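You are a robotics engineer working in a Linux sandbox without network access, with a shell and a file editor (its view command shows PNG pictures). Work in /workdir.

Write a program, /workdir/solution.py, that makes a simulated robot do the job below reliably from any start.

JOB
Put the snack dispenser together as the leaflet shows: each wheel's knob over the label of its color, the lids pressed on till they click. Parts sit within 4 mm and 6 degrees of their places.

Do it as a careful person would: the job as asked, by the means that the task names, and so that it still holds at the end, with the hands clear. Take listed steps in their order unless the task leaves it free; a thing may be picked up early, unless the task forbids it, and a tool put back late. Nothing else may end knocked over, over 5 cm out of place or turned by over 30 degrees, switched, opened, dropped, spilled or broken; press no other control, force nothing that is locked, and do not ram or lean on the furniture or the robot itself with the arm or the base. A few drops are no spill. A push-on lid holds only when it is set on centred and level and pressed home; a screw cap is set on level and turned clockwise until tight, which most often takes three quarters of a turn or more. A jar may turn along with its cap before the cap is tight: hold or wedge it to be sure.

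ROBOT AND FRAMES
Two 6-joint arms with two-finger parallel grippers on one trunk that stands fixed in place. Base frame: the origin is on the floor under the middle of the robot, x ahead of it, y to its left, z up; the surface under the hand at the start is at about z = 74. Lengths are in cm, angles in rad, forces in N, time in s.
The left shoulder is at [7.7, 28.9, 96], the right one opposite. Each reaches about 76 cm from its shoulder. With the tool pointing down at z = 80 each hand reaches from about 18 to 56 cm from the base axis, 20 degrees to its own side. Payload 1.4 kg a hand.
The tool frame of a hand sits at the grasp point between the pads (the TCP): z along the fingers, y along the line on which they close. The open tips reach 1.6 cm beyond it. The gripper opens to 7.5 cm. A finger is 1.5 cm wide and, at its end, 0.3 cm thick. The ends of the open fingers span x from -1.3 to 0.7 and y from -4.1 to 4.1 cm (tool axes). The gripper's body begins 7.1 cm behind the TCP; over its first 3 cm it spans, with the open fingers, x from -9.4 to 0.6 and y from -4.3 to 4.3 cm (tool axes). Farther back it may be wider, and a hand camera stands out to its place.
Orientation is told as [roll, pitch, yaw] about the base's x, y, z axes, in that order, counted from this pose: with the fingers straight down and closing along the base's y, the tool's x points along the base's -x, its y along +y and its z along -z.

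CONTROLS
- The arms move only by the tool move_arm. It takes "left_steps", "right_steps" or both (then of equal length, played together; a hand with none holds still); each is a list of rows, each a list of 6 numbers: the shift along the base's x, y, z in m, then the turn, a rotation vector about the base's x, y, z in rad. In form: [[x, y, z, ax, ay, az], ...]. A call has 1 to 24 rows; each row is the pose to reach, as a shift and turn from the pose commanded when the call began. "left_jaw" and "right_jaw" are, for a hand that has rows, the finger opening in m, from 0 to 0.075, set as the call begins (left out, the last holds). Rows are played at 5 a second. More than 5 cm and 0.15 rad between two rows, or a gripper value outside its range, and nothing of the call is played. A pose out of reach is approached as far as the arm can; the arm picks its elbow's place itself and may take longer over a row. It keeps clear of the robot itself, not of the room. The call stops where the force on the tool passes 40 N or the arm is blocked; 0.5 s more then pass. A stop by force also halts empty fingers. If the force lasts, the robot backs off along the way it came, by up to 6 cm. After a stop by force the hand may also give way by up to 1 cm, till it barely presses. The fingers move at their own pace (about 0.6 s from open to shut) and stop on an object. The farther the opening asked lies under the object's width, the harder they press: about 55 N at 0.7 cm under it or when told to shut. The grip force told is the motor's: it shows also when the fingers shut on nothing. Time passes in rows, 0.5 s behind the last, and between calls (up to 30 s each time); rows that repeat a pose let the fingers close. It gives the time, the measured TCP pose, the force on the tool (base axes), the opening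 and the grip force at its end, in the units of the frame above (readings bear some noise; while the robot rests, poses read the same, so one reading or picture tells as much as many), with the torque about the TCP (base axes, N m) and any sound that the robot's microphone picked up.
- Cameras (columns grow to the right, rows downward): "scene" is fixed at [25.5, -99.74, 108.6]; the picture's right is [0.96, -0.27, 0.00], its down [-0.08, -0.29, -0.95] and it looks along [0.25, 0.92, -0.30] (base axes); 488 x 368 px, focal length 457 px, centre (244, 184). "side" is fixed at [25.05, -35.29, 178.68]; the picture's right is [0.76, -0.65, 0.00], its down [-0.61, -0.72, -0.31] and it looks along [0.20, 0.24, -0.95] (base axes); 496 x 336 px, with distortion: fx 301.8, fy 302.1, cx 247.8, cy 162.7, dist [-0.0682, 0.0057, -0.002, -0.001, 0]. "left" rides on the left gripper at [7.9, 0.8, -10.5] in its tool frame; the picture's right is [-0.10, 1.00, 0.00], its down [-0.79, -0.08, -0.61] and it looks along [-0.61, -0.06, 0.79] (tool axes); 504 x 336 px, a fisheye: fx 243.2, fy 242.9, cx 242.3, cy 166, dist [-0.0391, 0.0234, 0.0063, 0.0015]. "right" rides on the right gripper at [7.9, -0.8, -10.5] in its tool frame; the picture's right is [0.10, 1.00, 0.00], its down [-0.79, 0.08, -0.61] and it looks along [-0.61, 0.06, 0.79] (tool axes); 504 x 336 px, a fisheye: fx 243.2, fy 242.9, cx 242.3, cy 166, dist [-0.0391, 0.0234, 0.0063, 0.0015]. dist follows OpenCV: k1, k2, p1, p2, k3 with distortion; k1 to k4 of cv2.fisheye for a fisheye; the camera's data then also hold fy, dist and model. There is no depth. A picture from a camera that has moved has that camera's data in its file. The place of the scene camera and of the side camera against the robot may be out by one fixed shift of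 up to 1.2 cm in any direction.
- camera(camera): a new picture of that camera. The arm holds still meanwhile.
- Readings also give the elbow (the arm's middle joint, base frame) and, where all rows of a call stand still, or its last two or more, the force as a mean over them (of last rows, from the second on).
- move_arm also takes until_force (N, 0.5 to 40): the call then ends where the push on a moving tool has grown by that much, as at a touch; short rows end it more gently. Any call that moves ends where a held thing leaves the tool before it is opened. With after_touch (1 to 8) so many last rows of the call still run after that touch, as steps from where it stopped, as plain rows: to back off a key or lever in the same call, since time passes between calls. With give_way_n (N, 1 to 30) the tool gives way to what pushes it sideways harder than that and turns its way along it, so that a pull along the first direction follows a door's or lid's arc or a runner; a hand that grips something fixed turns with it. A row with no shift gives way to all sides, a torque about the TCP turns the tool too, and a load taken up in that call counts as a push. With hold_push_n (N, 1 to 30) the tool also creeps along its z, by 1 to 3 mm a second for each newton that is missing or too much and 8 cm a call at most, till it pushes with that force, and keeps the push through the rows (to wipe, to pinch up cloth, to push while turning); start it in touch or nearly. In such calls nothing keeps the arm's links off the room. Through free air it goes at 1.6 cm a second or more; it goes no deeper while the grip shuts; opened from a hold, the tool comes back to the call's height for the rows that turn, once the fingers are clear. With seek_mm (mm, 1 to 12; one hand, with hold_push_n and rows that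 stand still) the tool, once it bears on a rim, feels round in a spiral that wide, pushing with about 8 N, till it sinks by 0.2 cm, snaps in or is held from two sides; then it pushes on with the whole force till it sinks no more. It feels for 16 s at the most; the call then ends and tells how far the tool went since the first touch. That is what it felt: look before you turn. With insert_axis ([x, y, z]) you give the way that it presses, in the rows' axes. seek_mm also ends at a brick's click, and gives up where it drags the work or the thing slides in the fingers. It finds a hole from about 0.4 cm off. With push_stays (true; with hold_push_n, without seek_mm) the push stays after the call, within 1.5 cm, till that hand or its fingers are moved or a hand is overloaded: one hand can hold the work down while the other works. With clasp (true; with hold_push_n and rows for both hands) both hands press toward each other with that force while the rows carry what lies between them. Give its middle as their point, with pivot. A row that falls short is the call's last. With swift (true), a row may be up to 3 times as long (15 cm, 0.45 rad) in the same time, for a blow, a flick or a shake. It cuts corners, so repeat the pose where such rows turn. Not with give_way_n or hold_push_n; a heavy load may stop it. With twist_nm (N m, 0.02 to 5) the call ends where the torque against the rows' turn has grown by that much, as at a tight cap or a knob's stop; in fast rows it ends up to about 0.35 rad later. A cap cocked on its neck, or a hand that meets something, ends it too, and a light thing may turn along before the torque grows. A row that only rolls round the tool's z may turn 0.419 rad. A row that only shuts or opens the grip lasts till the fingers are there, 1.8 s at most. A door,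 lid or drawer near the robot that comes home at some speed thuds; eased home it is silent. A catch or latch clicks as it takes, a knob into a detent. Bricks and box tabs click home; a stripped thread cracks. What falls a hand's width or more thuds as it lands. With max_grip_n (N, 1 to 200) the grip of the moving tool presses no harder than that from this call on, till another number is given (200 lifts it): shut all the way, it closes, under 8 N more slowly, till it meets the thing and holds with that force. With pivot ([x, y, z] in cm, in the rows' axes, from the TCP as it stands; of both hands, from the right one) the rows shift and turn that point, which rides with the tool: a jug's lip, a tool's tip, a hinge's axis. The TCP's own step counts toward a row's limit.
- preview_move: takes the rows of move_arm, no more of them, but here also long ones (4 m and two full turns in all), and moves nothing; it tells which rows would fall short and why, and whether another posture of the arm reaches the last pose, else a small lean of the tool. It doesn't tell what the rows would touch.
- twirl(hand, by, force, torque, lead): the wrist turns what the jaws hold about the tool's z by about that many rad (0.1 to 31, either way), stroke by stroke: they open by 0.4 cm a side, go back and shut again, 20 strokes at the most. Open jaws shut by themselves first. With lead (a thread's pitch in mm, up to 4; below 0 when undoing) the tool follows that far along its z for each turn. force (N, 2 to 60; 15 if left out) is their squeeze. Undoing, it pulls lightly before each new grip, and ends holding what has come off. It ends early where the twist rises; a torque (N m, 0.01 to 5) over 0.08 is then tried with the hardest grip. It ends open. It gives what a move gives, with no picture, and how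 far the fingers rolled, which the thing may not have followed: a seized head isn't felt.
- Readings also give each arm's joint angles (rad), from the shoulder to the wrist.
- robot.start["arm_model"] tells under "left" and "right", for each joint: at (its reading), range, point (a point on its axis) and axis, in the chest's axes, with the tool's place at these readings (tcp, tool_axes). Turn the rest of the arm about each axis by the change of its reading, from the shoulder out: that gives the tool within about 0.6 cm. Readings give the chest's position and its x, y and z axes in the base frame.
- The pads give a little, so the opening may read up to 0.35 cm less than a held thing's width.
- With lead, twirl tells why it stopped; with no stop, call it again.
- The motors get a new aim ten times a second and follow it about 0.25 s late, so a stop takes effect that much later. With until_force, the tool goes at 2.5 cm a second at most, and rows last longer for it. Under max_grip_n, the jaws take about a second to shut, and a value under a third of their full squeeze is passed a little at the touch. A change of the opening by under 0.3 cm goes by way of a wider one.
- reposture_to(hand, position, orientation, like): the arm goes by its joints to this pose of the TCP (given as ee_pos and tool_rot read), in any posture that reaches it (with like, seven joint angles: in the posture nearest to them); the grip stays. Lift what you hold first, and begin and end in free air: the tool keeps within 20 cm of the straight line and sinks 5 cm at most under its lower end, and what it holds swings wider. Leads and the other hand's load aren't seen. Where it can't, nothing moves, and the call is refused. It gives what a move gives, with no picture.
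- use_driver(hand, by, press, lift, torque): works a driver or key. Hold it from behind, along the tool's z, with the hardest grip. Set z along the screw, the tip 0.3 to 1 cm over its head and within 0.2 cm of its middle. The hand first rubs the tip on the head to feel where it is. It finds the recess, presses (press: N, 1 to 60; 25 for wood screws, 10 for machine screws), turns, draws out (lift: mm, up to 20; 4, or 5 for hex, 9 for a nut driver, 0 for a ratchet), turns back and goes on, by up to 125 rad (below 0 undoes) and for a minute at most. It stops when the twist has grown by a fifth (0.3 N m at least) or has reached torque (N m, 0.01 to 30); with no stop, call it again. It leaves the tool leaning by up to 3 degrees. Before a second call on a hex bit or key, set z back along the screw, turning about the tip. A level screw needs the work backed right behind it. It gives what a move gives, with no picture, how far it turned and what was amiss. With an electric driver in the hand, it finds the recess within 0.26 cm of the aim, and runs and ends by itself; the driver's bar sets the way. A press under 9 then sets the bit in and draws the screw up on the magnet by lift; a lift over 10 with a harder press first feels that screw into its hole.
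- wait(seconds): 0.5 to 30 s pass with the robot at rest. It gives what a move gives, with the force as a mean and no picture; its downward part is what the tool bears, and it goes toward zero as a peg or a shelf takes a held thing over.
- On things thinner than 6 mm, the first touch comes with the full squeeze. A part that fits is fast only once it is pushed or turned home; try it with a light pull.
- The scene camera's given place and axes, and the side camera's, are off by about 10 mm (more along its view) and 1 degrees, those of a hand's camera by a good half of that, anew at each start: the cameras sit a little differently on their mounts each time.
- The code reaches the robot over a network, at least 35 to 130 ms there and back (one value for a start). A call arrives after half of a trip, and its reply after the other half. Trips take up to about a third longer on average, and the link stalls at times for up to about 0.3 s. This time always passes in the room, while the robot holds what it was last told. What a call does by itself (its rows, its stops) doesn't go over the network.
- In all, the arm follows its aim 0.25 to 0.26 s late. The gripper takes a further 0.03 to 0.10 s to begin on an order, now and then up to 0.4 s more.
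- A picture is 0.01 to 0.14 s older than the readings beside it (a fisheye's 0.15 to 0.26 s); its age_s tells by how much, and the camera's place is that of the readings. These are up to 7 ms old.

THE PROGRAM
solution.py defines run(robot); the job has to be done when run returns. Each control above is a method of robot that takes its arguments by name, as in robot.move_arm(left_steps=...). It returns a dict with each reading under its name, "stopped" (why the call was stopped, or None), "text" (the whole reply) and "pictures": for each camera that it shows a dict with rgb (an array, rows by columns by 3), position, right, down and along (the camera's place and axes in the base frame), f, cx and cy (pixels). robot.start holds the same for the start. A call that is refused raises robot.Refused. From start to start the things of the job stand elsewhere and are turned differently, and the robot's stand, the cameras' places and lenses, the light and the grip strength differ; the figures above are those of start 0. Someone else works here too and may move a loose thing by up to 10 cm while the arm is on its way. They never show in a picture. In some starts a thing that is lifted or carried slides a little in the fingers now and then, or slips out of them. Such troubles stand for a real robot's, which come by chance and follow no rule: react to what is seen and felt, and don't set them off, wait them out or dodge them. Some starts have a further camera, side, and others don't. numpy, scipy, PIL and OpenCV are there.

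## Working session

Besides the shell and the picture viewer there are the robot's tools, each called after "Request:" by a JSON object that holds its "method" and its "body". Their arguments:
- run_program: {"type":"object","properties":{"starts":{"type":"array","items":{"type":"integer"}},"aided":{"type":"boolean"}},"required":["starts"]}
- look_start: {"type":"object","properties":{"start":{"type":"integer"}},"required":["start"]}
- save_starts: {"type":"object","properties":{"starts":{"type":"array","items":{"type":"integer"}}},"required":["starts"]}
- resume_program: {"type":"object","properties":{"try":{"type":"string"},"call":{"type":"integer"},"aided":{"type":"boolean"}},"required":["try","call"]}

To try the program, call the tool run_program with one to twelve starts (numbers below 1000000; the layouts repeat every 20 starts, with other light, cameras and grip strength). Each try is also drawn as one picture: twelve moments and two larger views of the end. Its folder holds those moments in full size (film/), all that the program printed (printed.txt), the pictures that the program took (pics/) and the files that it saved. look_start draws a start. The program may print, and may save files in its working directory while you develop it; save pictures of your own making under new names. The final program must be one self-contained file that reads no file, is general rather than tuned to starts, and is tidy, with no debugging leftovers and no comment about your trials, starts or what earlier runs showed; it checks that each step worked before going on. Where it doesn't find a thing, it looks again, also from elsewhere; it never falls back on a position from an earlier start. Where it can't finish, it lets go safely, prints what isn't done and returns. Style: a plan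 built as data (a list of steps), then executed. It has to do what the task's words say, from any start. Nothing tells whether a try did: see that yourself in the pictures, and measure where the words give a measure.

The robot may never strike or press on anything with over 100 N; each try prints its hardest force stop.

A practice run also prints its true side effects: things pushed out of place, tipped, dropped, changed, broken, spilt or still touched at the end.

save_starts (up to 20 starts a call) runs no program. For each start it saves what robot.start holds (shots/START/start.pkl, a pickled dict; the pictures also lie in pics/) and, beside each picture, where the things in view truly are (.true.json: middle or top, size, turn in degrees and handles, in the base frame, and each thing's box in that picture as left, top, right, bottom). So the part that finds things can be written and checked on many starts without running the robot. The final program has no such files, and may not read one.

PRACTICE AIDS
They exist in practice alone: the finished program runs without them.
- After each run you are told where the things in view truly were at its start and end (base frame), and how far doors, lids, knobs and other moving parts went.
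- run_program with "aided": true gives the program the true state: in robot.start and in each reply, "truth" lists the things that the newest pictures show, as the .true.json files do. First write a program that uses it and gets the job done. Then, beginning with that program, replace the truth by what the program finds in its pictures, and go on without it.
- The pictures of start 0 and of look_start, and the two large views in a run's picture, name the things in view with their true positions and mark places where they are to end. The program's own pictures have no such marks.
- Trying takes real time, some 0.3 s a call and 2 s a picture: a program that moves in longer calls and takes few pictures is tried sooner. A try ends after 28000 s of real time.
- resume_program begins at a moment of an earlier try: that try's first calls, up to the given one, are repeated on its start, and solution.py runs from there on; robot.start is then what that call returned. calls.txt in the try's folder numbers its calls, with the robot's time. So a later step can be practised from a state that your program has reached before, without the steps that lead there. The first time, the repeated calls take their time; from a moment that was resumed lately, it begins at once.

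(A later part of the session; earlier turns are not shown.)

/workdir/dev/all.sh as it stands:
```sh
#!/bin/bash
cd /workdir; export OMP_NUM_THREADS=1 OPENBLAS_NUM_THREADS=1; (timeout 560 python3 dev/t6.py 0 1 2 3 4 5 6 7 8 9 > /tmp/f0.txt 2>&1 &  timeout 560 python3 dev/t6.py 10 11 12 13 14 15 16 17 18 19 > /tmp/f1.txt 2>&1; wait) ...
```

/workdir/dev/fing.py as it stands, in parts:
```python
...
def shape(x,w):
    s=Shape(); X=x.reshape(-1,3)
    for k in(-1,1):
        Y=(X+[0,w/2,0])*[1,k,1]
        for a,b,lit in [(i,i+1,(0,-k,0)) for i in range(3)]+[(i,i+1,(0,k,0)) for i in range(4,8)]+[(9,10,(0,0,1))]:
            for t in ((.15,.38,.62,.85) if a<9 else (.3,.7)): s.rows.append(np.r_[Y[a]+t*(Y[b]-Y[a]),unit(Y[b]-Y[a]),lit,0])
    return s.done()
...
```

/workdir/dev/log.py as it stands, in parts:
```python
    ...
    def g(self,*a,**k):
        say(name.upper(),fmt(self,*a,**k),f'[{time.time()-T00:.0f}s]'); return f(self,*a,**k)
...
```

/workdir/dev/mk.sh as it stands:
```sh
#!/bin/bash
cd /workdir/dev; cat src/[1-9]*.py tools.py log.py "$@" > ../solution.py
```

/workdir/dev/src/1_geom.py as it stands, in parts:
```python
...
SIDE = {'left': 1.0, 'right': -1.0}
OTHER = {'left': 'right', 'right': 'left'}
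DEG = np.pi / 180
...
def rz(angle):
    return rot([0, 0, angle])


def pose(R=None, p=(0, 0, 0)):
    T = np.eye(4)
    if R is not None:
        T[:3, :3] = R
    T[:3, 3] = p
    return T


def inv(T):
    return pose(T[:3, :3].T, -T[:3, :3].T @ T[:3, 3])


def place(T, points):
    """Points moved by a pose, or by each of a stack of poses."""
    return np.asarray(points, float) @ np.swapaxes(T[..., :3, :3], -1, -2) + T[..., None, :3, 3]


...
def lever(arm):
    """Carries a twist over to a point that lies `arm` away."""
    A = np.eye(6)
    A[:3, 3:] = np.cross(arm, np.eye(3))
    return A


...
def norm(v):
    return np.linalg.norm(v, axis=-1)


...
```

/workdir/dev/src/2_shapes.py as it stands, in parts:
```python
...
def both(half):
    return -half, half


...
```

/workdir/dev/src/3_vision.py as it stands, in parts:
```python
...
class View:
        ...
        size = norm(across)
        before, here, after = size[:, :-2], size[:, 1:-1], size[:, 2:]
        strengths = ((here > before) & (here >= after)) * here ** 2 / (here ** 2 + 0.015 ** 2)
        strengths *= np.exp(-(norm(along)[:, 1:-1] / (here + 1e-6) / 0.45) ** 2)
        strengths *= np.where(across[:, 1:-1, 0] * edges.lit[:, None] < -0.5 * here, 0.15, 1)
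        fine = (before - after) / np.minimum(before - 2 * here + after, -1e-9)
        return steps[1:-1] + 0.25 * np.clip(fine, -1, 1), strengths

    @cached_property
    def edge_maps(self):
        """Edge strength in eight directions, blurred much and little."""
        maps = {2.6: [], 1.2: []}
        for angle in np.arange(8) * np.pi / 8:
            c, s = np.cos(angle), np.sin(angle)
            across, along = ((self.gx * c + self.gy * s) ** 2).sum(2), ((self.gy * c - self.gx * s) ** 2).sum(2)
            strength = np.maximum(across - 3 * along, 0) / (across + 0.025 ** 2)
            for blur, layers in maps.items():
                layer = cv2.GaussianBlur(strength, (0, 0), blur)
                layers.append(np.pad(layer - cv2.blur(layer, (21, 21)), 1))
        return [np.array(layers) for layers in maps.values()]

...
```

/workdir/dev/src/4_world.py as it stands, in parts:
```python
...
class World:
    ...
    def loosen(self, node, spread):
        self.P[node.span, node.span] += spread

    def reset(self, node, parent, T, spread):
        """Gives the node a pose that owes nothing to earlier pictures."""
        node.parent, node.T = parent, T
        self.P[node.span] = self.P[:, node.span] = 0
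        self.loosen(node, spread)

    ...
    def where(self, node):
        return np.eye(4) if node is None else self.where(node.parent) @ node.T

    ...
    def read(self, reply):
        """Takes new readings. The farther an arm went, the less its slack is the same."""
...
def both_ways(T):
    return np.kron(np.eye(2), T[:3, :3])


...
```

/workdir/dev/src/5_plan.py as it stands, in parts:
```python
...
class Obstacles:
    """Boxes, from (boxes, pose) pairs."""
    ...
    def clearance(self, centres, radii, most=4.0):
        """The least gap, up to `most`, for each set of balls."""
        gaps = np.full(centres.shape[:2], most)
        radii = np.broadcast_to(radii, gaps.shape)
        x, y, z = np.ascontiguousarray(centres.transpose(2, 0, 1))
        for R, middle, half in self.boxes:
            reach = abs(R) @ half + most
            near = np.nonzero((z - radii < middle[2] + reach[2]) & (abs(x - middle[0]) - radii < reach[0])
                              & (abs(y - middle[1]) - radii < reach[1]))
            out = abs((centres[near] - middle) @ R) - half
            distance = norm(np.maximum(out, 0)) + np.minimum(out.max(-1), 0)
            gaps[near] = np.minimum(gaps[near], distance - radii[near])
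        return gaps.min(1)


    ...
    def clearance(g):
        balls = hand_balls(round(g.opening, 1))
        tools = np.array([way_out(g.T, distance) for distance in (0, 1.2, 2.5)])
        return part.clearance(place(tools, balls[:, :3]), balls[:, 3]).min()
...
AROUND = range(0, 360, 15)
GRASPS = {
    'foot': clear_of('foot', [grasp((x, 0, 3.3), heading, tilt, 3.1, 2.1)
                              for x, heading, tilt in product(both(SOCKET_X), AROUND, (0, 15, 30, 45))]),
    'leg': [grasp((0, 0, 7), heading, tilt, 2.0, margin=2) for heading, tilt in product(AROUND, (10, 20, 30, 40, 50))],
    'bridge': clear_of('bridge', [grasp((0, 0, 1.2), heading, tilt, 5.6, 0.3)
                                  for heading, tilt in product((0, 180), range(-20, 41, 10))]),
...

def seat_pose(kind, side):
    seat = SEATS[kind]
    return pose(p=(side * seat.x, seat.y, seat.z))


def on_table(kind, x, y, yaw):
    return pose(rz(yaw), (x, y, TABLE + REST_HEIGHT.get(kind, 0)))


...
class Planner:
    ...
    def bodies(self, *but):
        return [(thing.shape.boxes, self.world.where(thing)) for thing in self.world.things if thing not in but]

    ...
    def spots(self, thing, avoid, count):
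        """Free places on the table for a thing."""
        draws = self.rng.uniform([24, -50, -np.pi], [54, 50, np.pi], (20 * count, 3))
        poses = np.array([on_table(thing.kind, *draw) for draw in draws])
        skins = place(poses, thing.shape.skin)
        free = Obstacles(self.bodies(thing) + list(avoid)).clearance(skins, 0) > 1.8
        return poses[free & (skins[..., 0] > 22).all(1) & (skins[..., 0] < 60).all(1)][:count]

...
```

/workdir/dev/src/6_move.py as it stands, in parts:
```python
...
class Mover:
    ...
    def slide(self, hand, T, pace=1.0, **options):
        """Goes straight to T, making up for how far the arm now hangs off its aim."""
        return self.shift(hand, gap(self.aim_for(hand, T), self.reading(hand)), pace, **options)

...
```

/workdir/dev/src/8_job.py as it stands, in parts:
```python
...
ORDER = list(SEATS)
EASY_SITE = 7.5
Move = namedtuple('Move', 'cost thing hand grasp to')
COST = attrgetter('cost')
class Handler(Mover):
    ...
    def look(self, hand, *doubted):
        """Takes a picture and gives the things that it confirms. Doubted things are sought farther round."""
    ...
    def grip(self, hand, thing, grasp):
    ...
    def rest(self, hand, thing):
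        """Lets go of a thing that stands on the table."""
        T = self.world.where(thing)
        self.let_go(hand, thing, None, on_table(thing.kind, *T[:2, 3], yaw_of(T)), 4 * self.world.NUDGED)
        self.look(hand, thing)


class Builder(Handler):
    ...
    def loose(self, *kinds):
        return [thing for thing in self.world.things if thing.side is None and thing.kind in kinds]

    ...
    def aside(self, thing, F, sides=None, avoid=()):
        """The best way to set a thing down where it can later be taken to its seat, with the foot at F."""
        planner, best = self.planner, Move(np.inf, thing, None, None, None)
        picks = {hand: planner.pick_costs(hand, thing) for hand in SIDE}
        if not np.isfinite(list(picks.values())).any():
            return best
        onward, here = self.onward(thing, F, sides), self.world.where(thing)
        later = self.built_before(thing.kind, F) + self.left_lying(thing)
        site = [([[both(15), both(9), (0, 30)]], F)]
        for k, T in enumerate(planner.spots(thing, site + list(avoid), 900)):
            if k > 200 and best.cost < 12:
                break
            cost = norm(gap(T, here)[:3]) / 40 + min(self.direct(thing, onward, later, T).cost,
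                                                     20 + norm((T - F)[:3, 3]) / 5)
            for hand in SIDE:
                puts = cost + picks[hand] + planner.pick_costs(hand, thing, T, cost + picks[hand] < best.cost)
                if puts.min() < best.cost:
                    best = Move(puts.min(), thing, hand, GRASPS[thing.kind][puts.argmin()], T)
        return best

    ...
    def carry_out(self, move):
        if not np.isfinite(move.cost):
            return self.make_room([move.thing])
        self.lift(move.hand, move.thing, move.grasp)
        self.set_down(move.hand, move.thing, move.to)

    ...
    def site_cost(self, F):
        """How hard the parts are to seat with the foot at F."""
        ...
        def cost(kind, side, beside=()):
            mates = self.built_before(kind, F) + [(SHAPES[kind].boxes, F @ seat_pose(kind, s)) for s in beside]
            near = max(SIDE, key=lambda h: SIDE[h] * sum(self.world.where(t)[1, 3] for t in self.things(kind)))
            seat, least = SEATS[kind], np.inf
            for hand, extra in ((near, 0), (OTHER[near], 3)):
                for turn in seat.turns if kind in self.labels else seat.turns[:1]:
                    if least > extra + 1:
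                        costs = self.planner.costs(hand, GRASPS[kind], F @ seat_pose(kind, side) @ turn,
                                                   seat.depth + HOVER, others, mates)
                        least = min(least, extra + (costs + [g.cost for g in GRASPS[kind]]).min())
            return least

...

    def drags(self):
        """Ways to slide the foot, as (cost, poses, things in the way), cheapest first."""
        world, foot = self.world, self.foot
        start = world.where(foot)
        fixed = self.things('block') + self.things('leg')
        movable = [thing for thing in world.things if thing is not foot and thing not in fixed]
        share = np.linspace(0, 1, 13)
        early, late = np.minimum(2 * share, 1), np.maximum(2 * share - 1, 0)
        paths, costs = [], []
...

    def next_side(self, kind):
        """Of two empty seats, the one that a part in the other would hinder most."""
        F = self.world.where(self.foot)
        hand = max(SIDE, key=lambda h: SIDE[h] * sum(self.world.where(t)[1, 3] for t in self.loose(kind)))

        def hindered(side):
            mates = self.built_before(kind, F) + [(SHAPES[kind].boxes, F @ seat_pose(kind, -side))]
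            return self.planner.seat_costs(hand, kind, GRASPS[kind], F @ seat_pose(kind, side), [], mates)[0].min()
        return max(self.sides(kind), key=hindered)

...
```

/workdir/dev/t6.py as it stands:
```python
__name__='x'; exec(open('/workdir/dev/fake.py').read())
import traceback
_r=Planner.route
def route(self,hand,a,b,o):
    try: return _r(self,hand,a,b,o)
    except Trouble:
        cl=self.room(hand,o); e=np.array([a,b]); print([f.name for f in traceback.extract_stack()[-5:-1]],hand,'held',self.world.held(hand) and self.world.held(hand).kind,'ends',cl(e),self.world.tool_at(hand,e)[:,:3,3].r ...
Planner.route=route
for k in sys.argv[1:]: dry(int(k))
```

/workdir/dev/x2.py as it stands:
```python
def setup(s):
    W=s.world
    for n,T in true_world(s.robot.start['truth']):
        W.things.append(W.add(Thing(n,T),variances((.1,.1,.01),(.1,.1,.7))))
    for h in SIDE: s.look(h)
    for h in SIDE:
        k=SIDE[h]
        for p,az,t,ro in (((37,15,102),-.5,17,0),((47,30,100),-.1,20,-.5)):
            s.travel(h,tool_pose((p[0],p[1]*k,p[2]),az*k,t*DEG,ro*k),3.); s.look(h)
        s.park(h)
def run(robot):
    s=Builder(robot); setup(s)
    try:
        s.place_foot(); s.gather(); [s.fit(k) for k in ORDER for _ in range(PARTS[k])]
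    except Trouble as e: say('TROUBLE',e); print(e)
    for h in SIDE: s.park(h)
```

```bash
cd /workdir; python3 - <<'E'
s=open('dev/src/8_job.py').read()
a=s.index("    def drags(self):"); b=s.index("    def next_side(self")
s=s[:a]+'''    def sweep(self, path):
        """The loose things that the foot would meet on a path, or None if it cannot go there."""
        world, skin = self.world, self.foot.shape.skin
        rim = place(path, skin[(skin[:, 2] == 0) & (abs(skin[:, :2]) > (12, 6)).any(1)])
        if rim[..., 0].max() > max(60, rim[0, :, 0].max() + 0.3) or rim[..., 0].min() < 23:
            return None
        met = []
        for thing in self.loose('block', *ORDER):
            gaps = Obstacles([(thing.shape.boxes, world.where(thing))]).clearance(rim, 0)
            if gaps.min() < min(1.6, gaps[0] - 0.3):
                if thing.kind in ('block', 'leg'):
                    return None
                met.append(thing)
        return met

    def drag(self, F, swing, cleared):
        """The best way to make a swing from F, once the cleared things are gone."""
        path, grasps = F @ swing.path, GRASPS['foot']
        others = self.planner.bodies(self.foot, *cleared)
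        costs = {hand: np.array([g.cost / 2 if g.T[0, 3] * swing.end > 0 else np.inf for g in grasps]) for hand in SIDE}
        for hand, T in product(SIDE, path[[0, -1, 4, 2, 6]]):
            costs[hand] += self.planner.costs(hand, grasps, T, 0, others, only=np.isfinite(costs[hand])) / 5
        hand = min(SIDE, key=lambda h: costs[h].min())
        return Move(costs[hand].min(), self.foot, hand, grasps[costs[hand].argmin()], path)

    def plan_site(self):
        """The first of up to two drags to a better site, with the things in its way and all poses to come."""
        start = self.world.where(self.foot)
        least, best = self.site_cost(start) - 1, None
        if least < self.site_costs.min() + 2:
            return None
        ends = np.array([swing.path[-1] for swing in SWINGS])
        sites = (start @ ends)[:, None] @ np.r_[[pose()], ends]
        efforts = np.array([swing.cost for swing in SWINGS])
        efforts = efforts[:, None] + np.r_[0, efforts]
        hopes = efforts + 0.5 * np.maximum(norm(sites[..., :2, 3] - GOOD_SITE) - 3, 0) + np.interp(
            np.arctan2(sites[..., 1, 0], sites[..., 0, 0]), np.radians(AROUND), self.site_costs, period=2 * np.pi)
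        firsts, judged = {}, 0
        for k in np.argsort(hopes, None):
            i, j = np.unravel_index(k, hopes.shape)
            if hopes[i, j] + 1 > least or judged > 25 and best:
                break
            if i not in firsts:
                met = self.sweep(start @ SWINGS[i].path)
                firsts[i] = met, met is not None and self.drag(start, SWINGS[i], met)
            met, first = firsts[i]
            if not first or not np.isfinite(first.cost):
                continue
            onward = first.to[-1] @ SWINGS[j - 1].path if j else first.to[-1:]
            later = self.sweep(onward)
            if later is None:
                continue
            cost = first.cost + 3 * len(set(met + later))
            if j and hopes[i, j] + cost + 1 < least:
                cost += self.drag(first.to[-1], SWINGS[j - 1], met + later).cost
            if hopes[i, j] + cost + 1 < least:
                judged += 1
                cost += efforts[i, j] + self.site_cost(sites[i, j])
                if cost < least:
                    least, best = cost, (first, met, np.r_[first.to, onward])
        return best

    def place_foot(self):
        """Walks the foot, by one socket and then the other, to where the arms can build on it."""
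        world, foot = self.world, self.foot
        for _ in range(5):
            plan = self.plan_site()
            if plan is None:
                return
            move, met, poses = plan
            for thing in met:
                self.carry_out(self.aside(thing, poses[-1], avoid=[(SITE_ROOM, T) for T in poses[::2]]))
            self.grip(move.hand, foot, move.grasp)
            for k, tool in enumerate(move.to[1:] @ inv(foot.T)):
                free = self.slide(move.hand, tool, 0.8, until_force=25)
                if k % 2 or not free:
                    world.may_turn(foot, world.tool(move.hand)[:3, 3], 4)
                    self.look(move.hand)
                if not free:
                    break
            self.rest(move.hand, foot)

'''+s[b:]
s=s.replace("EASY_SITE = 7.5\n","GOOD_SITE, SITE_ROOM = (41, 0), [[both(15), both(9), (0, 30)]]\n")
s=s.replace("        site = [([[both(15), both(9), (0, 30)]], F)]\n        for k, T in enumerate(planner.spots(thing, site + list(avoid), 900)):","        for k, T in enumerate(planner.spots(thing, [(SITE_ROOM, F), *avoid], 900)):")
s=s.replace('''    def sweep(self, path):''','''    @cached_property
    def site_costs(self):
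        return np.array([min(30, self.site_cost(on_table('foot', *GOOD_SITE, yaw * DEG))) for yaw in AROUND])

    def sweep(self, path):''')
s=s.replace("((near, 0), (OTHER[near], 3))","((near, 0), (OTHER[near], 4))")
open('dev/src/8_job.py','w').write(s)
s=open('dev/src/5_plan.py').read()
s=s.replace('''def seat_pose(kind, side):''','''def swing(end, turn, run):
    """A drag of the foot by one socket. Its far end only follows, so the grip need not turn it."""
    far = np.array([-13.0 * end, 0, 0])
    path = [pose(rz(t * turn), far + t * run * np.sinc(t * turn / 2 / np.pi) * rz(t * turn / 2)[:, 0]) @ pose(p=-far)
            for t in np.linspace(0, 1, 9)]
    return Swing(end, np.array(path), 1 + abs(run) / 15 + abs(turn) / 1.5)


Swing = namedtuple('Swing', 'end path cost')
SWINGS = [swing(end, turn * DEG, run) for end, turn, run in product((-1, 1), range(-70, 71, 10), range(-12, 13, 3))
          if turn or run]


def seat_pose(kind, side):''')
s=s.replace("np.full(centres.shape[:2], most)","np.full(centres.shape[:2], float(most))")
open('dev/src/5_plan.py','w').write(s)
s=open('dev/src/4_world.py').read()
s=s.replace('''    def reset(self, node''','''    def may_turn(self, node, point, degrees):
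        """Allows for a turn about the upright through a point."""
        step = both_ways(self.where(node.parent)).T @ lever(self.where(node)[:3, 3] - point)[:, 5] * degrees * DEG
        self.loosen(node, np.outer(step, step))

    def reset(self, node''')
open('dev/src/4_world.py','w').write(s)
E
dev/all.sh
```

```text
0 21s sim454 briR10>T fooR15>(41,-1,-175) [9s] | legR30 legR20 briR20 chuL30 canL20>T chuL40 oraL32 greR0 canL40 canL69p lidR30(nowatch) lidR40
1 20s sim474 fooR30>(49,-9,-76) [6s] | legR30 legR20 briL40 chuL20>T chuR30 chuL40 oraR37 greL39>T greR37 canR62p canR80>T canL50 lidR40 lidR40
2 17s sim416 oraL15>T fooR45>(42,-3,-90) [8s] | legR30 legR20 briL30 chuL40 chuL50 oraL37 greR37 canL50 canL40 lidR40 lidR30(nowatch)
3 10s sim408 fooR30>(51,1,-108) fooL30>(44,1,-78) [3s] | legR30 legR20 briL30 chuL40 chuL10 oraL16 greL37 canL50 canL40 lidR40 lidR40
4 18s sim416 briR0>T fooL15>(40,5,-180) [6s] | legL30 legR20 briR30 chuL30 chuL10 oraL44 greL27 canL20 canL30 lidR40 lidR30(nowatch)
5 12s sim427 [2s] | legR30 legR20 briL30 chuL40 chuL20 oraL32>T oraR37 greL15>T greR37 canL50 canL50 lidR40 lidR40
6 18s sim472 briR20>T fooR30>(55,-4,145) fooR45>(43,-2,105) [9s] | legR30 legR20 briL30 chuL50 chuL30 canL30>T oraL47p>T oraL12 greL15>T greL0 canL50 canL60 lidR40 lidR30
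7 14s sim420 briR10>T fooR15>(44,1,173) [8s] | legR40 legR20 briR20 chuL50 chuR30 oraL15>T oraL10 greL32 canL40 canL45p lidR40 lidR40(nowatch)
8 15s sim472 briR20>T fooR15>(44,0,-165) [8s] | legR40 legR20 briR20 chuL40 chuL20 oraL49>T oraR0 greL0>T greL44 canL50 canL40 lidR40 lidR30(nowatch)
9 15s sim447 briL20>T fooL15>(42,4,-41) [5s] | legR30 legR30 briL20 chuL30 chuL20 oraL0 greL0 canL70 canL45p>T canL20 lidR40(nowatch) lidL40
10 10s sim403 fooR45>(47,-4,176) [5s] | legR40 legR20 briR30 chuL50 chuL30 oraL27>T oraL10 greL39 canL60 canL40 lidR40 lidR30(nowatch)
11 15s sim447 briL20>T fooR15>(40,-2,-31) [7s] chuR40>T | legR30 legR30 briL20 chuR20 chuL40 oraL12 greR44 canL40 canL45p>T canL20 lidR30(nowatch) lidR40
12 11s sim413 [2s] greR37>T | legR30 legR20 briR30 chuR40 chuL30 oraL38>T oraR39 greR37 canL60 canL40 lidR40 lidR40
13 13s sim410 briR10>T fooR15>(41,-2,-15) [7s] | legR30 legR20 briR20 chuL30 chuL30 oraL0 greL0 canL40 canL45p lidR30(nowatch) lidR40
14 11s sim399 [2s] | legR30 legR20 briL40 chuR40 chuR50 oraL15>T oraL12 greL15>T greL0 canL60 canL40 lidR30(nowatch) lidR40
15 12s sim432 fooR15>(47,-1,93) [4s] | legR30 legR20 briL30 chuR30 chuL30 oraL15>T oraL12 greL15>T greL0 canL55p canL62p>T canL50 lidR40 lidR40
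16 16s sim426 briL10>T fooL15>(44,4,-27) [7s] | legR30 legR20 briL20 chuL30 chuL20 oraL12 greL20 canL40 canL60 lidL40 lidR40(nowatch)
17 8s sim379 [2s] | legR30 legR20 briR10 chuL50 chuL70 oraR44 greR30>T greL44 canL60 canL55p lidR40 lidR40
18 12s sim451 briL20>T fooR30>(50,3,-111) fooL0>(41,3,-71) [7s] | legR30 legR20 briL20 chuL30 chuL20 oraL16 greL37>T greL16 canL40 canL30 lidR40(nowatch) lidR40
19 14s sim445 briR20>T fooL0>(42,-3,-29) [9s] | legR30 legR20 briR20 chuL30 chuL20 oraL15>T oraL12 greL0 canL40 canL20 lidR30(nowatch) lidR40
```

```bash
cd /workdir; python3 - <<'E'
s=open('dev/src/8_job.py').read()
s=s.replace("only=np.isfinite(costs[hand])) / 5","only=np.isfinite(costs[hand])) / 10")
s=s.replace("[g.cost / 2 if g.T[0, 3] * swing.end","[g.cost / 4 if g.T[0, 3] * swing.end")
s=s.replace("cost = first.cost + 3 * len(set(met + later))","cost = first.cost + 1.5 * len(set(met + later))")
s=s.replace("if hopes[i, j] + 1 > least or","if hopes[i, j] + 0.5 > least or").replace("+ cost + 1 < least","+ cost < least")
open('dev/src/8_job.py','w').write(s)
s=open('dev/src/5_plan.py').read()
s=s.replace("1 + abs(run) / 15 + abs(turn) / 1.5)","0.5 + abs(run) / 30 + abs(turn) / 3)")
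open('dev/src/5_plan.py','w').write(s)
E
dev/all.sh | sed 's/ | leg[^ ]* leg[^ ]*//'; dev/mk.sh x2.py
```

```text
0 22s sim454 briR10>T fooR15>(41,-1,-175) [9s] briR20 chuL30 canL20>T chuL40 oraL32 greR0 canL40 canL69p lidR30(nowatch) lidR40
1 27s sim484 briL30>T fooR15>(43,-14,-126) fooR0>(40,1,164) [13s] briL20 chuL30 chuL20 oraL39 greL37>T greL0 canL40 canR45p>T canL20 lidR30(nowatch) lidR40
2 18s sim416 oraL15>T fooR45>(42,-3,-90) [8s] briL30 chuL40 chuL50 oraL37 greR37 canL50 canL40 lidR40 lidR30(nowatch)
3 11s sim408 fooR30>(51,1,-108) fooL30>(44,1,-78) [4s] briL30 chuL40 chuL10 oraL16 greL37 canL50 canL40 lidR40 lidR40
4 17s sim416 briR0>T fooL15>(40,5,-180) [6s] briR30 chuL30 chuL10 oraL44 greL27 canL20 canL30 lidR40 lidR30(nowatch)
5 12s sim427 [2s] briL30 chuL40 chuL20 oraL32>T oraR37 greL15>T greR37 canL50 canL50 lidR40 lidR40
6 17s sim447 briL30>T fooR30>(52,-2,145) fooR30>(40,-0,105) [7s] briL20 chuL40 chuL20 canL30>T oraL47p>T oraL0 greL25 canL40 canL60 lidR40(nowatch) lidR30(nowatch)
7 17s sim447 briR10>T fooR15>(41,1,173) [8s] briR20 chuL40 chuL10 oraL15>T oraL37 greL32 canL40 canL62p lidR30(nowatch) lidR40
8 13s sim433 greL37>T fooL15>(53,10,165) fooL45>(44,1,105) [8s] briL30 chuL40 chuL20 oraL49>T oraL0 greL0 canL40 canL40 lidR40 lidR40
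9 20s sim447 briL20>T fooL15>(42,4,-41) [8s] briL20 chuL30 chuL20 oraL0 greL0 canL70 canL45p>T canL20 lidR40(nowatch) lidL40
10 15s sim442 briL20>T fooR15>(41,1,-174) [8s] briL20 chuL30 chuL20 oraL27>T oraL39 greL39 canL40 canL30 lidR30(nowatch) lidR40
11 15s sim447 briL20>T fooR15>(40,-2,-31) [7s] chuR40>T briL20 chuR20 chuL40 oraL12 greR44 canL40 canL45p>T canL20 lidR30(nowatch) lidR40
12 11s sim413 [2s] greR37>T briR30 chuR40 chuL30 oraL38>T oraR39 greR37 canL60 canL40 lidR40 lidR40
13 13s sim410 briR10>T fooR15>(41,-2,-15) [7s] briR20 chuL30 chuL30 oraL0 greL0 canL40 canL45p lidR30(nowatch) lidR40
14 11s sim399 [2s] briL40 chuR40 chuR50 oraL15>T oraL12 greL15>T greL0 canL60 canL40 lidR30(nowatch) lidR40
15 16s sim470 briL20>T fooL30>(40,-1,103) [6s] briL20 chuL30 chuL10 oraL15>T oraL0 greL15>T greL0 canL69p canL55p>T canL30 lidR30(nowatch) lidR30(nowatch)
16 16s sim426 briL10>T fooL15>(44,4,-27) [7s] briL20 chuL30 chuL20 oraL12 greL20 canL40 canL60 lidL40 lidR40(nowatch)
17 8s sim379 [2s] briR10 chuL50 chuL70 oraR44 greR30>T greL44 canL60 canL55p lidR40 lidR40
18 12s sim451 briL20>T fooR30>(50,3,-111) fooL0>(41,3,-71) [7s] briL20 chuL30 chuL20 oraL16 greL37>T greL16 canL40 canL30 lidR40(nowatch) lidR40
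19 12s sim448 briR20>T fooL0>(40,-0,-29) [7s] briR20 chuL30 chuL20 oraL15>T oraL12 greL12 canL40 canL20 lidR30(nowatch) lidR40(nowatch)
```

Request:
{"method": "run_program", "body": {"starts": [3], "aided": true}}

```text
start 3: the program ran to its end; ended at 612 s after 523 calls; force stops 0; side effects: sd can1 is still touched; picture: runs/014_start3/film.png
truly, at the start (base frame, cm): dispenser foot middle [53.8, 3.4, 75.9], turned -98.0 degrees; bridge board middle [28.4, -9.5, 74.8], turned -110.0 degrees; steel leg middle [47.9, -19.1, 79.6], turned -62.0 degrees; chute middle [43.1, 36.6, 78.4], turned 174.0 degrees; orange paddle wheel middle [39.5, 45.2, 75.6], turned 132.0 degrees; clear canister middle [51.0, 26.4, 79.6], turned 1.0 degrees; steel leg middle [51.2, -25.3, 79.6], turned -62.0 degrees; chute middle [23.7, 33.5, 78.4], turned 22.0 degrees; green paddle wheel middle [35.2, 19.0, 75.9], turned 176.0 degrees; clear canister middle [61.8, 39.5, 79.6], turned -18.0 degrees; canister lid middle [37.8, -40.8, 75.3], turned 74.0 degrees; canister lid middle [31.8, -29.0, 75.3], turned 176.0 degrees; packing block middle [49.5, -22.2, 75.3], turned -62.0 degrees; leaflet middle [75.9, -4.9, 87.3], turned -86.0 degrees
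truly, at the end (base frame, cm): dispenser foot middle [43.5, 1.5, 75.9], turned -78.0 degrees; bridge board middle [43.4, 1.5, 84.9], turned -78.0 degrees; steel leg middle [41.2, 12.1, 80.8], turned -18.0 degrees; chute middle [44.4, -3.1, 87.7], turned 102.0 degrees; orange paddle wheel middle [41.7, 5.9, 88.5], turned -77.0 degrees; clear canister middle [44.3, -3.1, 96.5], turned -78.0 degrees; steel leg middle [45.7, -9.1, 80.8], turned -47.0 degrees; chute middle [42.5, 6.1, 87.7], turned 103.0 degrees; green paddle wheel middle [43.4, -3.3, 88.5], turned -78.0 degrees; clear canister middle [25.5, 46.8, 96.8], turned 33.0 degrees; canister lid middle [37.8, -40.8, 75.3], turned 74.0 degrees; canister lid middle [31.8, -29.0, 75.3], turned 176.0 degrees; packing block middle [49.4, -22.2, 75.3], turned -62.0 degrees; blue tub middle [46.5, -79.0, 76.5], turned -90.0 degrees
the canister does not go in
```

```bash
cd /workdir/runs; grep -E "^[A-Z]|FORCE|\[14\]" 014_start3/log.txt | cut -c1-150 | head -44;  awk '/^INSERT canister/{p++} p>=1' 014_start3/log.txt | grep -v " n1  " | cut -c1-200 | head -60
```

```text
GRIP foot right at[53.75  3.39] z[-0.35  0.35 -0.87] p[11.02 -0.22  3.84] w3.1 [22s]
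GRIP foot left at[50.59  0.98] z[ 0.13  0.48 -0.87] p[-10.88  -0.3    3.84] w3.1 [51s]
GRIP leg right at[ 47.84 -19.08] z[ 0.13  0.48 -0.87] p[0. 0. 7.] w2.0 [85s]
INSERT leg right -1 [97s]
   t128 r n13  [14] at[41.25 12.04 82.38] off[-1.  -1.6  4.4] F[2. 2. 9.] w1.86 
GRIP leg right at[ 51.14 -25.3 ] z[ 0.09  0.33 -0.94] p[0. 0. 7.] w2.0 [121s]
INSERT leg right 1 [132s]
   t172 r n13  [14] at[45.83 -9.08 82.6 ] off[-1.8 -0.4  5. ] F[ 2.  2. 11.] w1.86 
GRIP bridge left at[28.42 -9.52] z[ 0.5   0.   -0.87] p[-0.48  0.    2.04] w5.6 [158s]
INSERT bridge left 0 [172s]
   t215 l n13  [14] at[43.47  1.95 85.94] off[-1.2  2.4  2.7] F[ 2. -0.  8.] w5.57 
GRIP chute left at[43.09 36.55] z[-0.   -0.64 -0.77] p[0.  0.  7.2] w5.6 [197s]
INSERT chute left 1 [215s]
   t265 l n14  [14] at[44.76 -3.1  90.38] off[-0.2  1.8  5.7] F[ 2. -3. 10.] w5.5 
GRIP chute left at[23.69 33.46] z[-0.   -0.17 -0.98] p[0.  0.  7.2] w5.6 [242s]
INSERT chute left -1 [260s]
   t321 l n14  [14] at[42.55  6.03 90.41] off[-0.4  0.9  3.1] F[ 5. -3.  7.] w5.5 
GRIP orange left at[39.51 45.26] z[ 0.  0. -1.] p[ 0.   -3.15  0.8 ] w2.5 [290s]
SET_DOWN orange left [35.8  48.63] -117 [303s]
GRIP orange left at[35.98 48.74] z[ 0.    0.69 -0.72] p[-0.   -3.91  0.58] w2.5 [311s]
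INSERT orange left -1 [323s]
   t409 l n27  [14] at[38.23  5.03 89.15] off[2.9 1.2 4.9] F[-1. -2.  5.] w2.66 
GRIP green left at[35.23 18.94] z[ 0.   0.6 -0.8] p[-0.   -3.83  0.64] w2.5 [352s]
INSERT green left 1 [368s]
   t465 l n26  [14] at[40.11 -4.07 89.27] off[-0.3 -0.8  1.9] F[-1.  1.  2.] w2.66 
GRIP canister left at[51.05 26.39] z[ 0.77  0.   -0.64] p[0. 0. 9.] w5.86 [401s]
INSERT canister left 1 [417s]
   t511 l n9  [14] at[ 45.25  -3.29 100.45] off[ 7.  -0.3 11.5] R2 F[ 3.  2. 10.] w5.73 
   t522 l n7  [14] at[44.55 -3.3  99.92] off[ 3.5 -1.3  9. ] F[ 4. -0.  8.] w5.73 
GRIP canister left at[61.77 39.59] z[ 0.64  0.   -0.77] p[0. 0. 9.] w5.86 [466s]
INSERT canister left -1 [483s]
   t567 l n9  [14] at[ 42.11   5.94 100.83] off[-2.5 -0.6 16.7] F[-5.  3. -0.] w5.73 ["stopped in row 9 (left hand): the force on the tool changed by 
   t578 l n9  [14] at[ 42.45   5.8  100.77] off[ 0.3 -0.9 12.1] F[-6.  3. -1.] w5.73 ["stopped in row 9 (left hand): the force on the tool changed by 
   t590 l n9  [14] at[ 43.33   5.91 100.34] off[ 6.9 -0.4  8.1] R2 F[ 2.  4. 12.] w5.73 
   t600 l n8  [14] at[ 42.29   6.13 100.99] off[ 2.5 -0.7 19.4] F[-6.  2. -2.] w5.73 ["stopped in row 5 (left hand): the force on the tool changed by 
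TROUBLE the canister does not go in
INSERT canister left 1 [417s]
   t498 l n17   at[ 44.67  -3.08 102.8 ] off[ 0.3  1.1 -0.1] F[ 6. -3.  2.] w5.73 
   t503 r n20 jaw3.0  at[ 45.09 -15.43  99.26] off[-1.1 -1.   0.6] F[-6.  1. -1.] w2.98 
  LOOK 117 l observe blo42/11! lid50/45 lid63/63 chu58/35 can52/297
    REL [-0.8  1.3 30.  -0.7 -0.2  0.1] sd [0.4 0.6 0.5 0.1 0.2 0.2]
  LOOK 118 r observe foo73/23 bri68/38 can59/102 chu61/95 chu49/60 gre63/21 ora71/17 can64/162[-0.7 -0.2  0.3  1.2  0.   0.9]
    REL [ 0.1  0.8 30.2 -0.7 -0.2 -1.4] sd [0.4 0.7 0.3 0.2 0.3 0.3]
   t506 l n3   at[ 44.53  -3.08 101.41] off[ 0.2  1.6 -0.4] F[ 8. -4.  1.] w5.73 
  LOOK 119 l observe lid46/45! lid63/64 chu40/52! gre47/14! can49/305
    REL [-0.5 -0.9 16.8 -0.2 -0.2 -0.4] sd [0.4 0.5 0.4 0.1 0.2 0.2]
  LOOK 120 r observe foo75/23 bri68/38 can59/102 chu58/95 chu42/61! gre64/23 ora72/17 can62/178
    REL [ 0.1 -1.1 16.7 -0.2 -0.2 -0.5] sd [0.3 0.4 0.2 0.1 0.1 0.2]
   t511 l n9  [14] at[ 45.25  -3.29 100.45] off[ 7.  -0.3 11.5] R2 F[ 3.  2. 10.] w5.73 
  LOOK 121 l observe lid59/45 lid65/65 chu39/75! gre31/23! can49/278
    REL [ 5.5 10.2  7.5  2.5 -1.5  0. ] sd [1.6 1.3 0.4 0.2 0.2 1.1]
  LOOK 122 r observe foo71/23 bri52/39 can58/102 chu40/96! chu36/63! gre4/22! ora9/16! can61/177[-0.8  0.3 -1.4 -0.2  0.2 -0.6]
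    REL [ 5.3  8.5  9.3  2.2 -1.4 -0.6] sd [0.5 1.  0.3 0.2 0.3 0.3]
   t514 l n3   at[ 44.7   -3.12 100.82] off[ 6.6 -0.5  6.3] R2 F[ 2. -2.  1.] w5.73 
  LOOK 123 l observe lid53/45 lid63/64 chu37/57! gre47/23! can49/304[ 1.3 -0.   1.1 -0.2  0.1  0.1]
    REL [-0.5 -1.8 11.7 -0.3  0.2  0.4] sd [0.5 1.  0.4 0.1 0.2 0.3]
  LOOK 124 r observe foo75/23 bri66/38[-0.  -0.5 -0.   0.2  0.1 -1.5] can59/102 chu57/97[-0.1 -0.5 -0.3  1.2 -0.1 -1.1] chu45/54! gre43/17! ora69/16 can63/173
    REL [ 0.4  0.7 11.5 -0.4  0.2  1.6] sd [0.4 0.8 0.3 0.1 0.1 0.2]
   t522 l n7  [14] at[44.55 -3.3  99.92] off[ 3.5 -1.3  9. ] F[ 4. -0.  8.] w5.73 
  LOOK 125 l observe lid43/45! lid64/65 chu40/90! gre56/21 can49/280[-0.2  0.5 -0.  -0.8 -0.2 -0.9]
    REL [ 5.5  1.9  2.2 -0.  -1.2  1.6] sd [0.5 0.9 0.5 0.2 0.2 0.9]
  LOOK 126 r observe foo77/22 bri70/39 can58/102 chu51/96 chu38/60! gre52/23! ora70/16 can53/184[-0.9 -0.3  0.4  0.7 -0.7  1.3]
    REL [ 5.7  0.1  2.5  0.6 -1.9 -0.3] sd [0.4 0.8 0.3 0.2 0.3 0.3]
   t525 l n4 jaw7.5  at[44.55 -3.32 99.75] off[ 3.  -0.8  7.2] F[0. 1. 2.] w7.42 
   t527 l n8   at[ 43.9   -0.11 102.95] off[ 3.4 -0.7  1.2] F[ 2. -2.  0.] w7.42 
  LOOK 127 l insert lid58/42 lid66/60 can51/251[-0.  -0.3  0.7  0.7  0.8 -0.7] chu57/74 gre60/22
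  LOOK 128 r insert foo74/23 bri71/38 can53/183 can58/102 chu53/97 chu42/51! gre48/18! ora70/16
GRIP canister left at[61.77 39.59] z[ 0.64  0.   -0.77] p[0. 0. 9.] w5.86 [466s]
   t534 r n20 jaw3.0  at[ 26.99 -47.81 100.02] off[ 0.   1.2 -0.1] F[ 3. -2.  1.] w2.98 
   t540 l n24 jaw7.5  at[58.91 40.33 87.52] off[-2.8  0.   1.9] F[-4. -2.  0.] w7.42 
  LOOK 129 l grip can57/317
   t542 l n6  [20] at[60.76 39.98 84.95] off[-1.9  0.5  2.6] F[2. 1. 2.] w7.42 
  LOOK 130 l grip can52/313
   t544 l n4  [20] at[61.75 39.46 83.02] off[-1.5 -0.3  2.4] F[-8. -2.  1.] w7.42 
  LOOK 131 l grip can53/319
   t548 l n4 jaw0.0  at[61.8  39.51 82.98] off[-0.4 -0.3  2.6] F[-6. -2.  1.] w5.73 
   t550 l n6   at[61.55 39.55 85.93] off[-3.   0.2 -2.9] F[ 0.  0. -3.] w5.73 
  LOOK 132 l lift can52/334
INSERT canister left -1 [483s]
   t555 l n19   at[ 42.68   6.34 102.98] off[1.4 2.3 1.9] F[ 1.  0. -1.] w5.73 
   t559 r n16 jaw3.0  at[ 46.28 -14.92 108.21] off[-0.5 -1.4  0.9] F[-5.  1. -4.] w2.98 
  LOOK 133 l observe foo28/12! lid49/38! lid65/52 can42/200! chu50/72 chu52/64 gre35/28! ora55/24 can51/334
    REL [-3.4  3.5 31.8  0.1 -0.   1. ] sd [0.4 0.6 0.5 0.1 0.2 0.2]
  LOOK 134 r observe foo71/33 bri64/23 can65/257 chu63/89 chu47/68 gre53/27! ora49/21! can39/104!
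    REL [-3.5  3.4 31.8  0.   0.   0.9] sd [0.4 0.6 0.5 0.1 0.2 0.2]
   t562 l n4   at[ 42.36   6.05 101.52] off[0.4 2.9 2.5] F[ 3. -1.  1.] w5.73 
  LOOK 135 l observe lid49/38! lid62/53 can46/199 chu41/72! chu36/91! gre37/28! ora68/39 can52/321[-1.  -0.   0.6 -0.1 -0.4 -0.5]
    REL [-0.9 -0.8 18.5 -0.3 -0.2  0.5] sd [0.3 0.5 0.4 0.1 0.2 0.2]
  LOOK 136 r observe foo73/33 bri63/23 can65/252 chu64/89 chu44/67! gre52/27! ora65/21 can48/153[ 0.7 -0.2  0.7  0.3  1.5  0.6]
    REL [-1.1 -0.8 17.7 -0.2  1.3 -0.1] sd [0.4 0.9 0.5 0.3 0.3 0.4]
   t567 l n9  [14] at[ 42.11   5.94 100.83] off[-2.5 -0.6 16.7] F[-5.  3. -0.] w5.73 ["stopped in row 9 (left hand): the force on the tool changed by as much as was asked; the commanded pose now lies 
  LOOK 137 l observe lid54/38 lid62/53 can42/161! chu43/70! chu46/97 gre44/26! ora68/36 can53/314[-0.8 -0.5 -0.5  0.5 -1.5  0.6]
    REL [ 4.9 -3.1 10.9 -0.5 -3.1 -2. ] sd [0.3 0.5 0.4 0.1 0.2 0.5]
  LOOK 138 r observe foo61/32 bri62/23 can65/253[ 0.1 -0.5  0.1  1.3  0.  -0.2] chu61/90 chu41/67! gre49/27! ora47/21! can47/156
    REL [ 5.1 -3.  10.6 -0.5 -3.  -1.1] sd [0.3 0.4 0.3 0.1 0.2 0.3]
   t570 l n2   at[ 42.38   5.99 101.3 ] off[ 0.5  0.2 -1.7] F[-5.  1. -4.] w5.73 
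```

```bash
cd /workdir; python3 - <<'E'
import glob,cv2,numpy as np
run='/workdir/runs/014_start3'
import json
fs=sorted(glob.glob(run+'/pics/*_right.png')); print(len(fs),fs[-12:])
ims=[]
for k in (120,122,128,136):
    f=glob.glob(f'{run}/v{k:03d}_*')[0]; im=cv2.imread(f); ims.append(im[130:,200:-200])
cv2.imwrite('/workdir/v/a.png',np.vstack([np.hstack(ims[:2]),np.hstack(ims[2:])]))
E
```

```text
63 ['/workdir/runs/014_start3/pics/471_right.png', '/workdir/runs/014_start3/pics/481_right.png', '/workdir/runs/014_start3/pics/487_right.png', '/workdir/runs/014_start3/pics/509_right.png', '/workdir/runs/014_start3/pics/515_right.png', '/workdir/runs/014_start3/pics/521_right.png', '/workdir/runs/014_start3/pics/526_right.png', '/workdir/runs/014_start3/pics/536_right.png', '/workdir/runs/014_start3/pics/541_right.png', '/workdir/runs/014_start3/pics/551_right.png', '/workdir/runs/014_start3/pics/557_right.png', '/workdir/runs/014_start3/pics/567_right.png']
```

View /workdir/v/a.png

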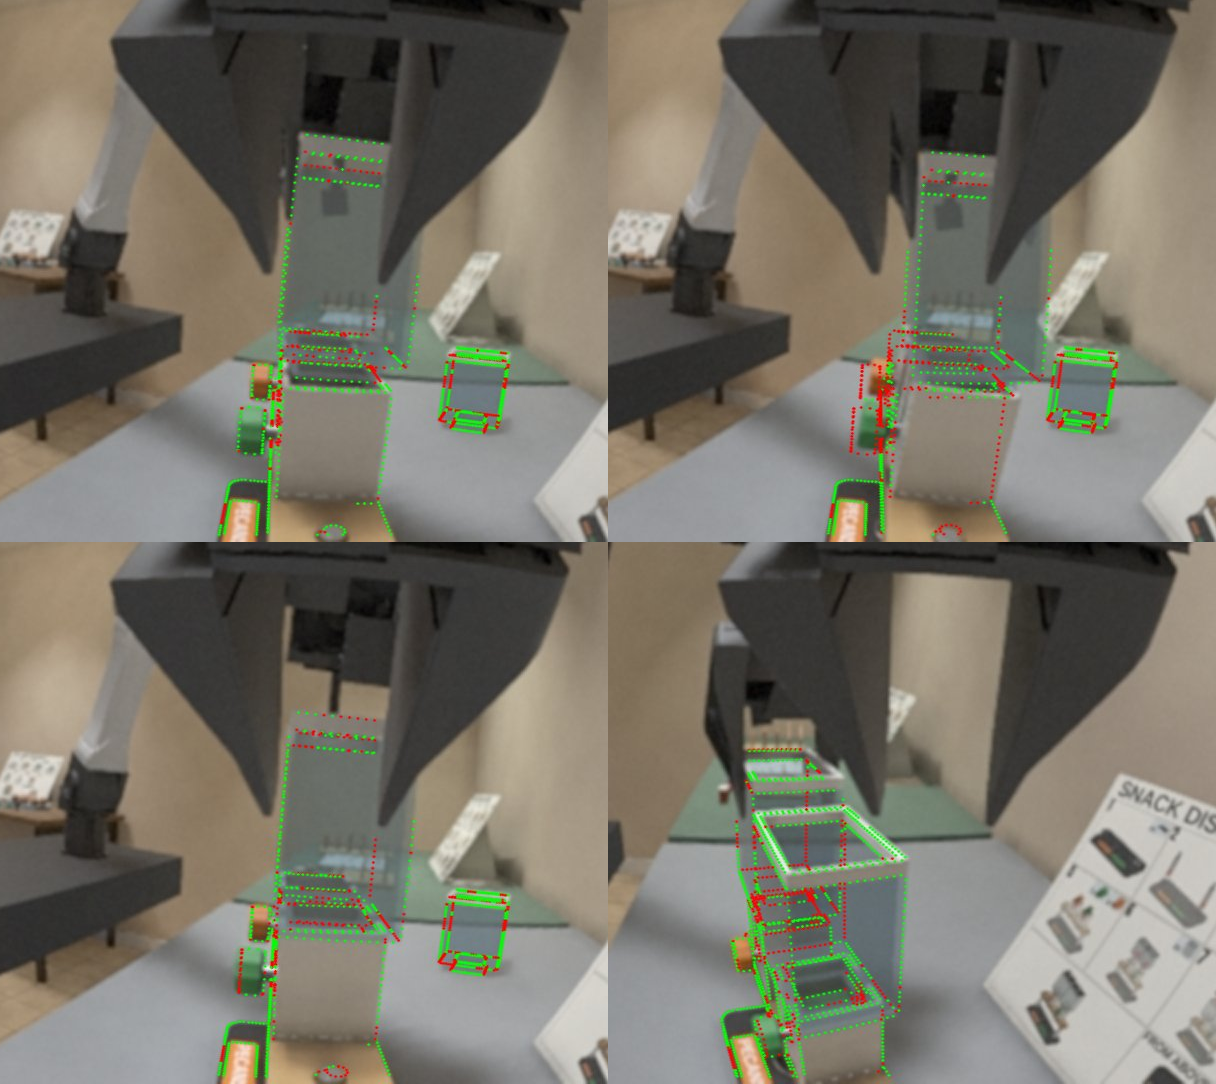

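```bash
cd /workdir; python3 - <<'E'
import glob,cv2,numpy as np
run='/workdir/runs/014_start3'
fs=sorted(glob.glob(run+'/pics/*_left.png')+glob.glob(run+'/pics/*_right.png'),key=lambda f:int(f.split('/')[-1].split('_')[0]))
fs=[f for f in fs if not f.split('/')[-1].startswith('000')]
print(len(fs))
ims=[]
for k,(x,y) in ((118,(270,245)),(113,None),(117,None),(131,None)) if 0 else []: pass
def raw(k): return cv2.imread(fs[k-1])[::-1,::-1]
ims=[raw(k) for k in (113,115,117,118,108,110)]
cv2.imwrite('/workdir/v/a.png',np.vstack([np.hstack(ims[:3]),np.hstack(ims[3:])]))
E
```

```text
150
```

View /workdir/v/a.png

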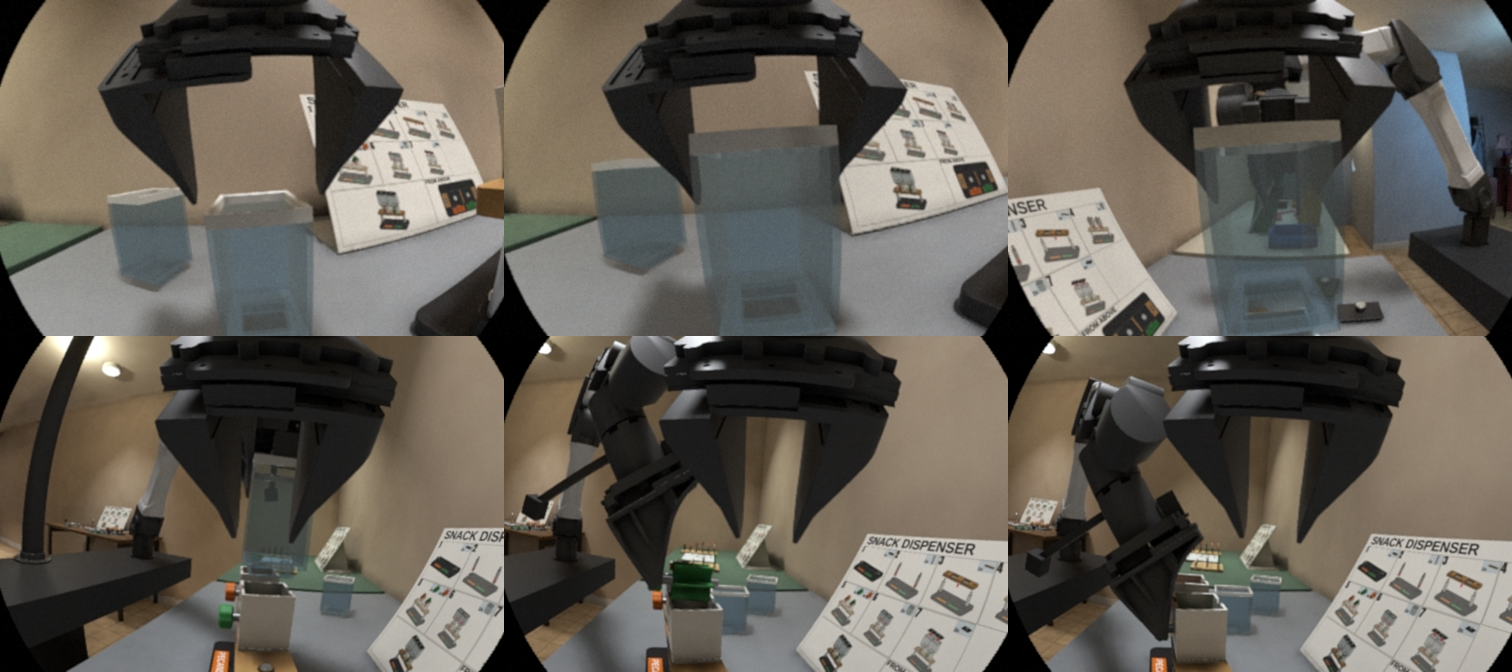

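```bash
cd /workdir; python3 - <<'E'
import glob,cv2,numpy as np
run='/workdir/runs/014_start3'
fs=sorted(glob.glob(run+'/pics/*_left.png')+glob.glob(run+'/pics/*_right.png'),key=lambda f:int(f.split('/')[-1].split('_')[0]))
fs=[f for f in fs if not f.split('/')[-1].startswith('000')]
def raw(k,x,y,h=45):
    im=cv2.imread(fs[k-1])[::-1,::-1][max(0,y-h):y+h,x-h:x+h].astype(np.float32); im=(im-np.percentile(im,3))/(np.percentile(im,99.5)-np.percentile(im,3))*255
    return cv2.resize(im.clip(0,255).astype(np.uint8),(450,450),interpolation=cv2.INTER_CUBIC)
ims=[raw(118,275,240),raw(115,150,245),raw(117,275,290)]
cv2.imwrite('/workdir/v/a.png',np.hstack(ims))
E
```

```text
(no output)
```

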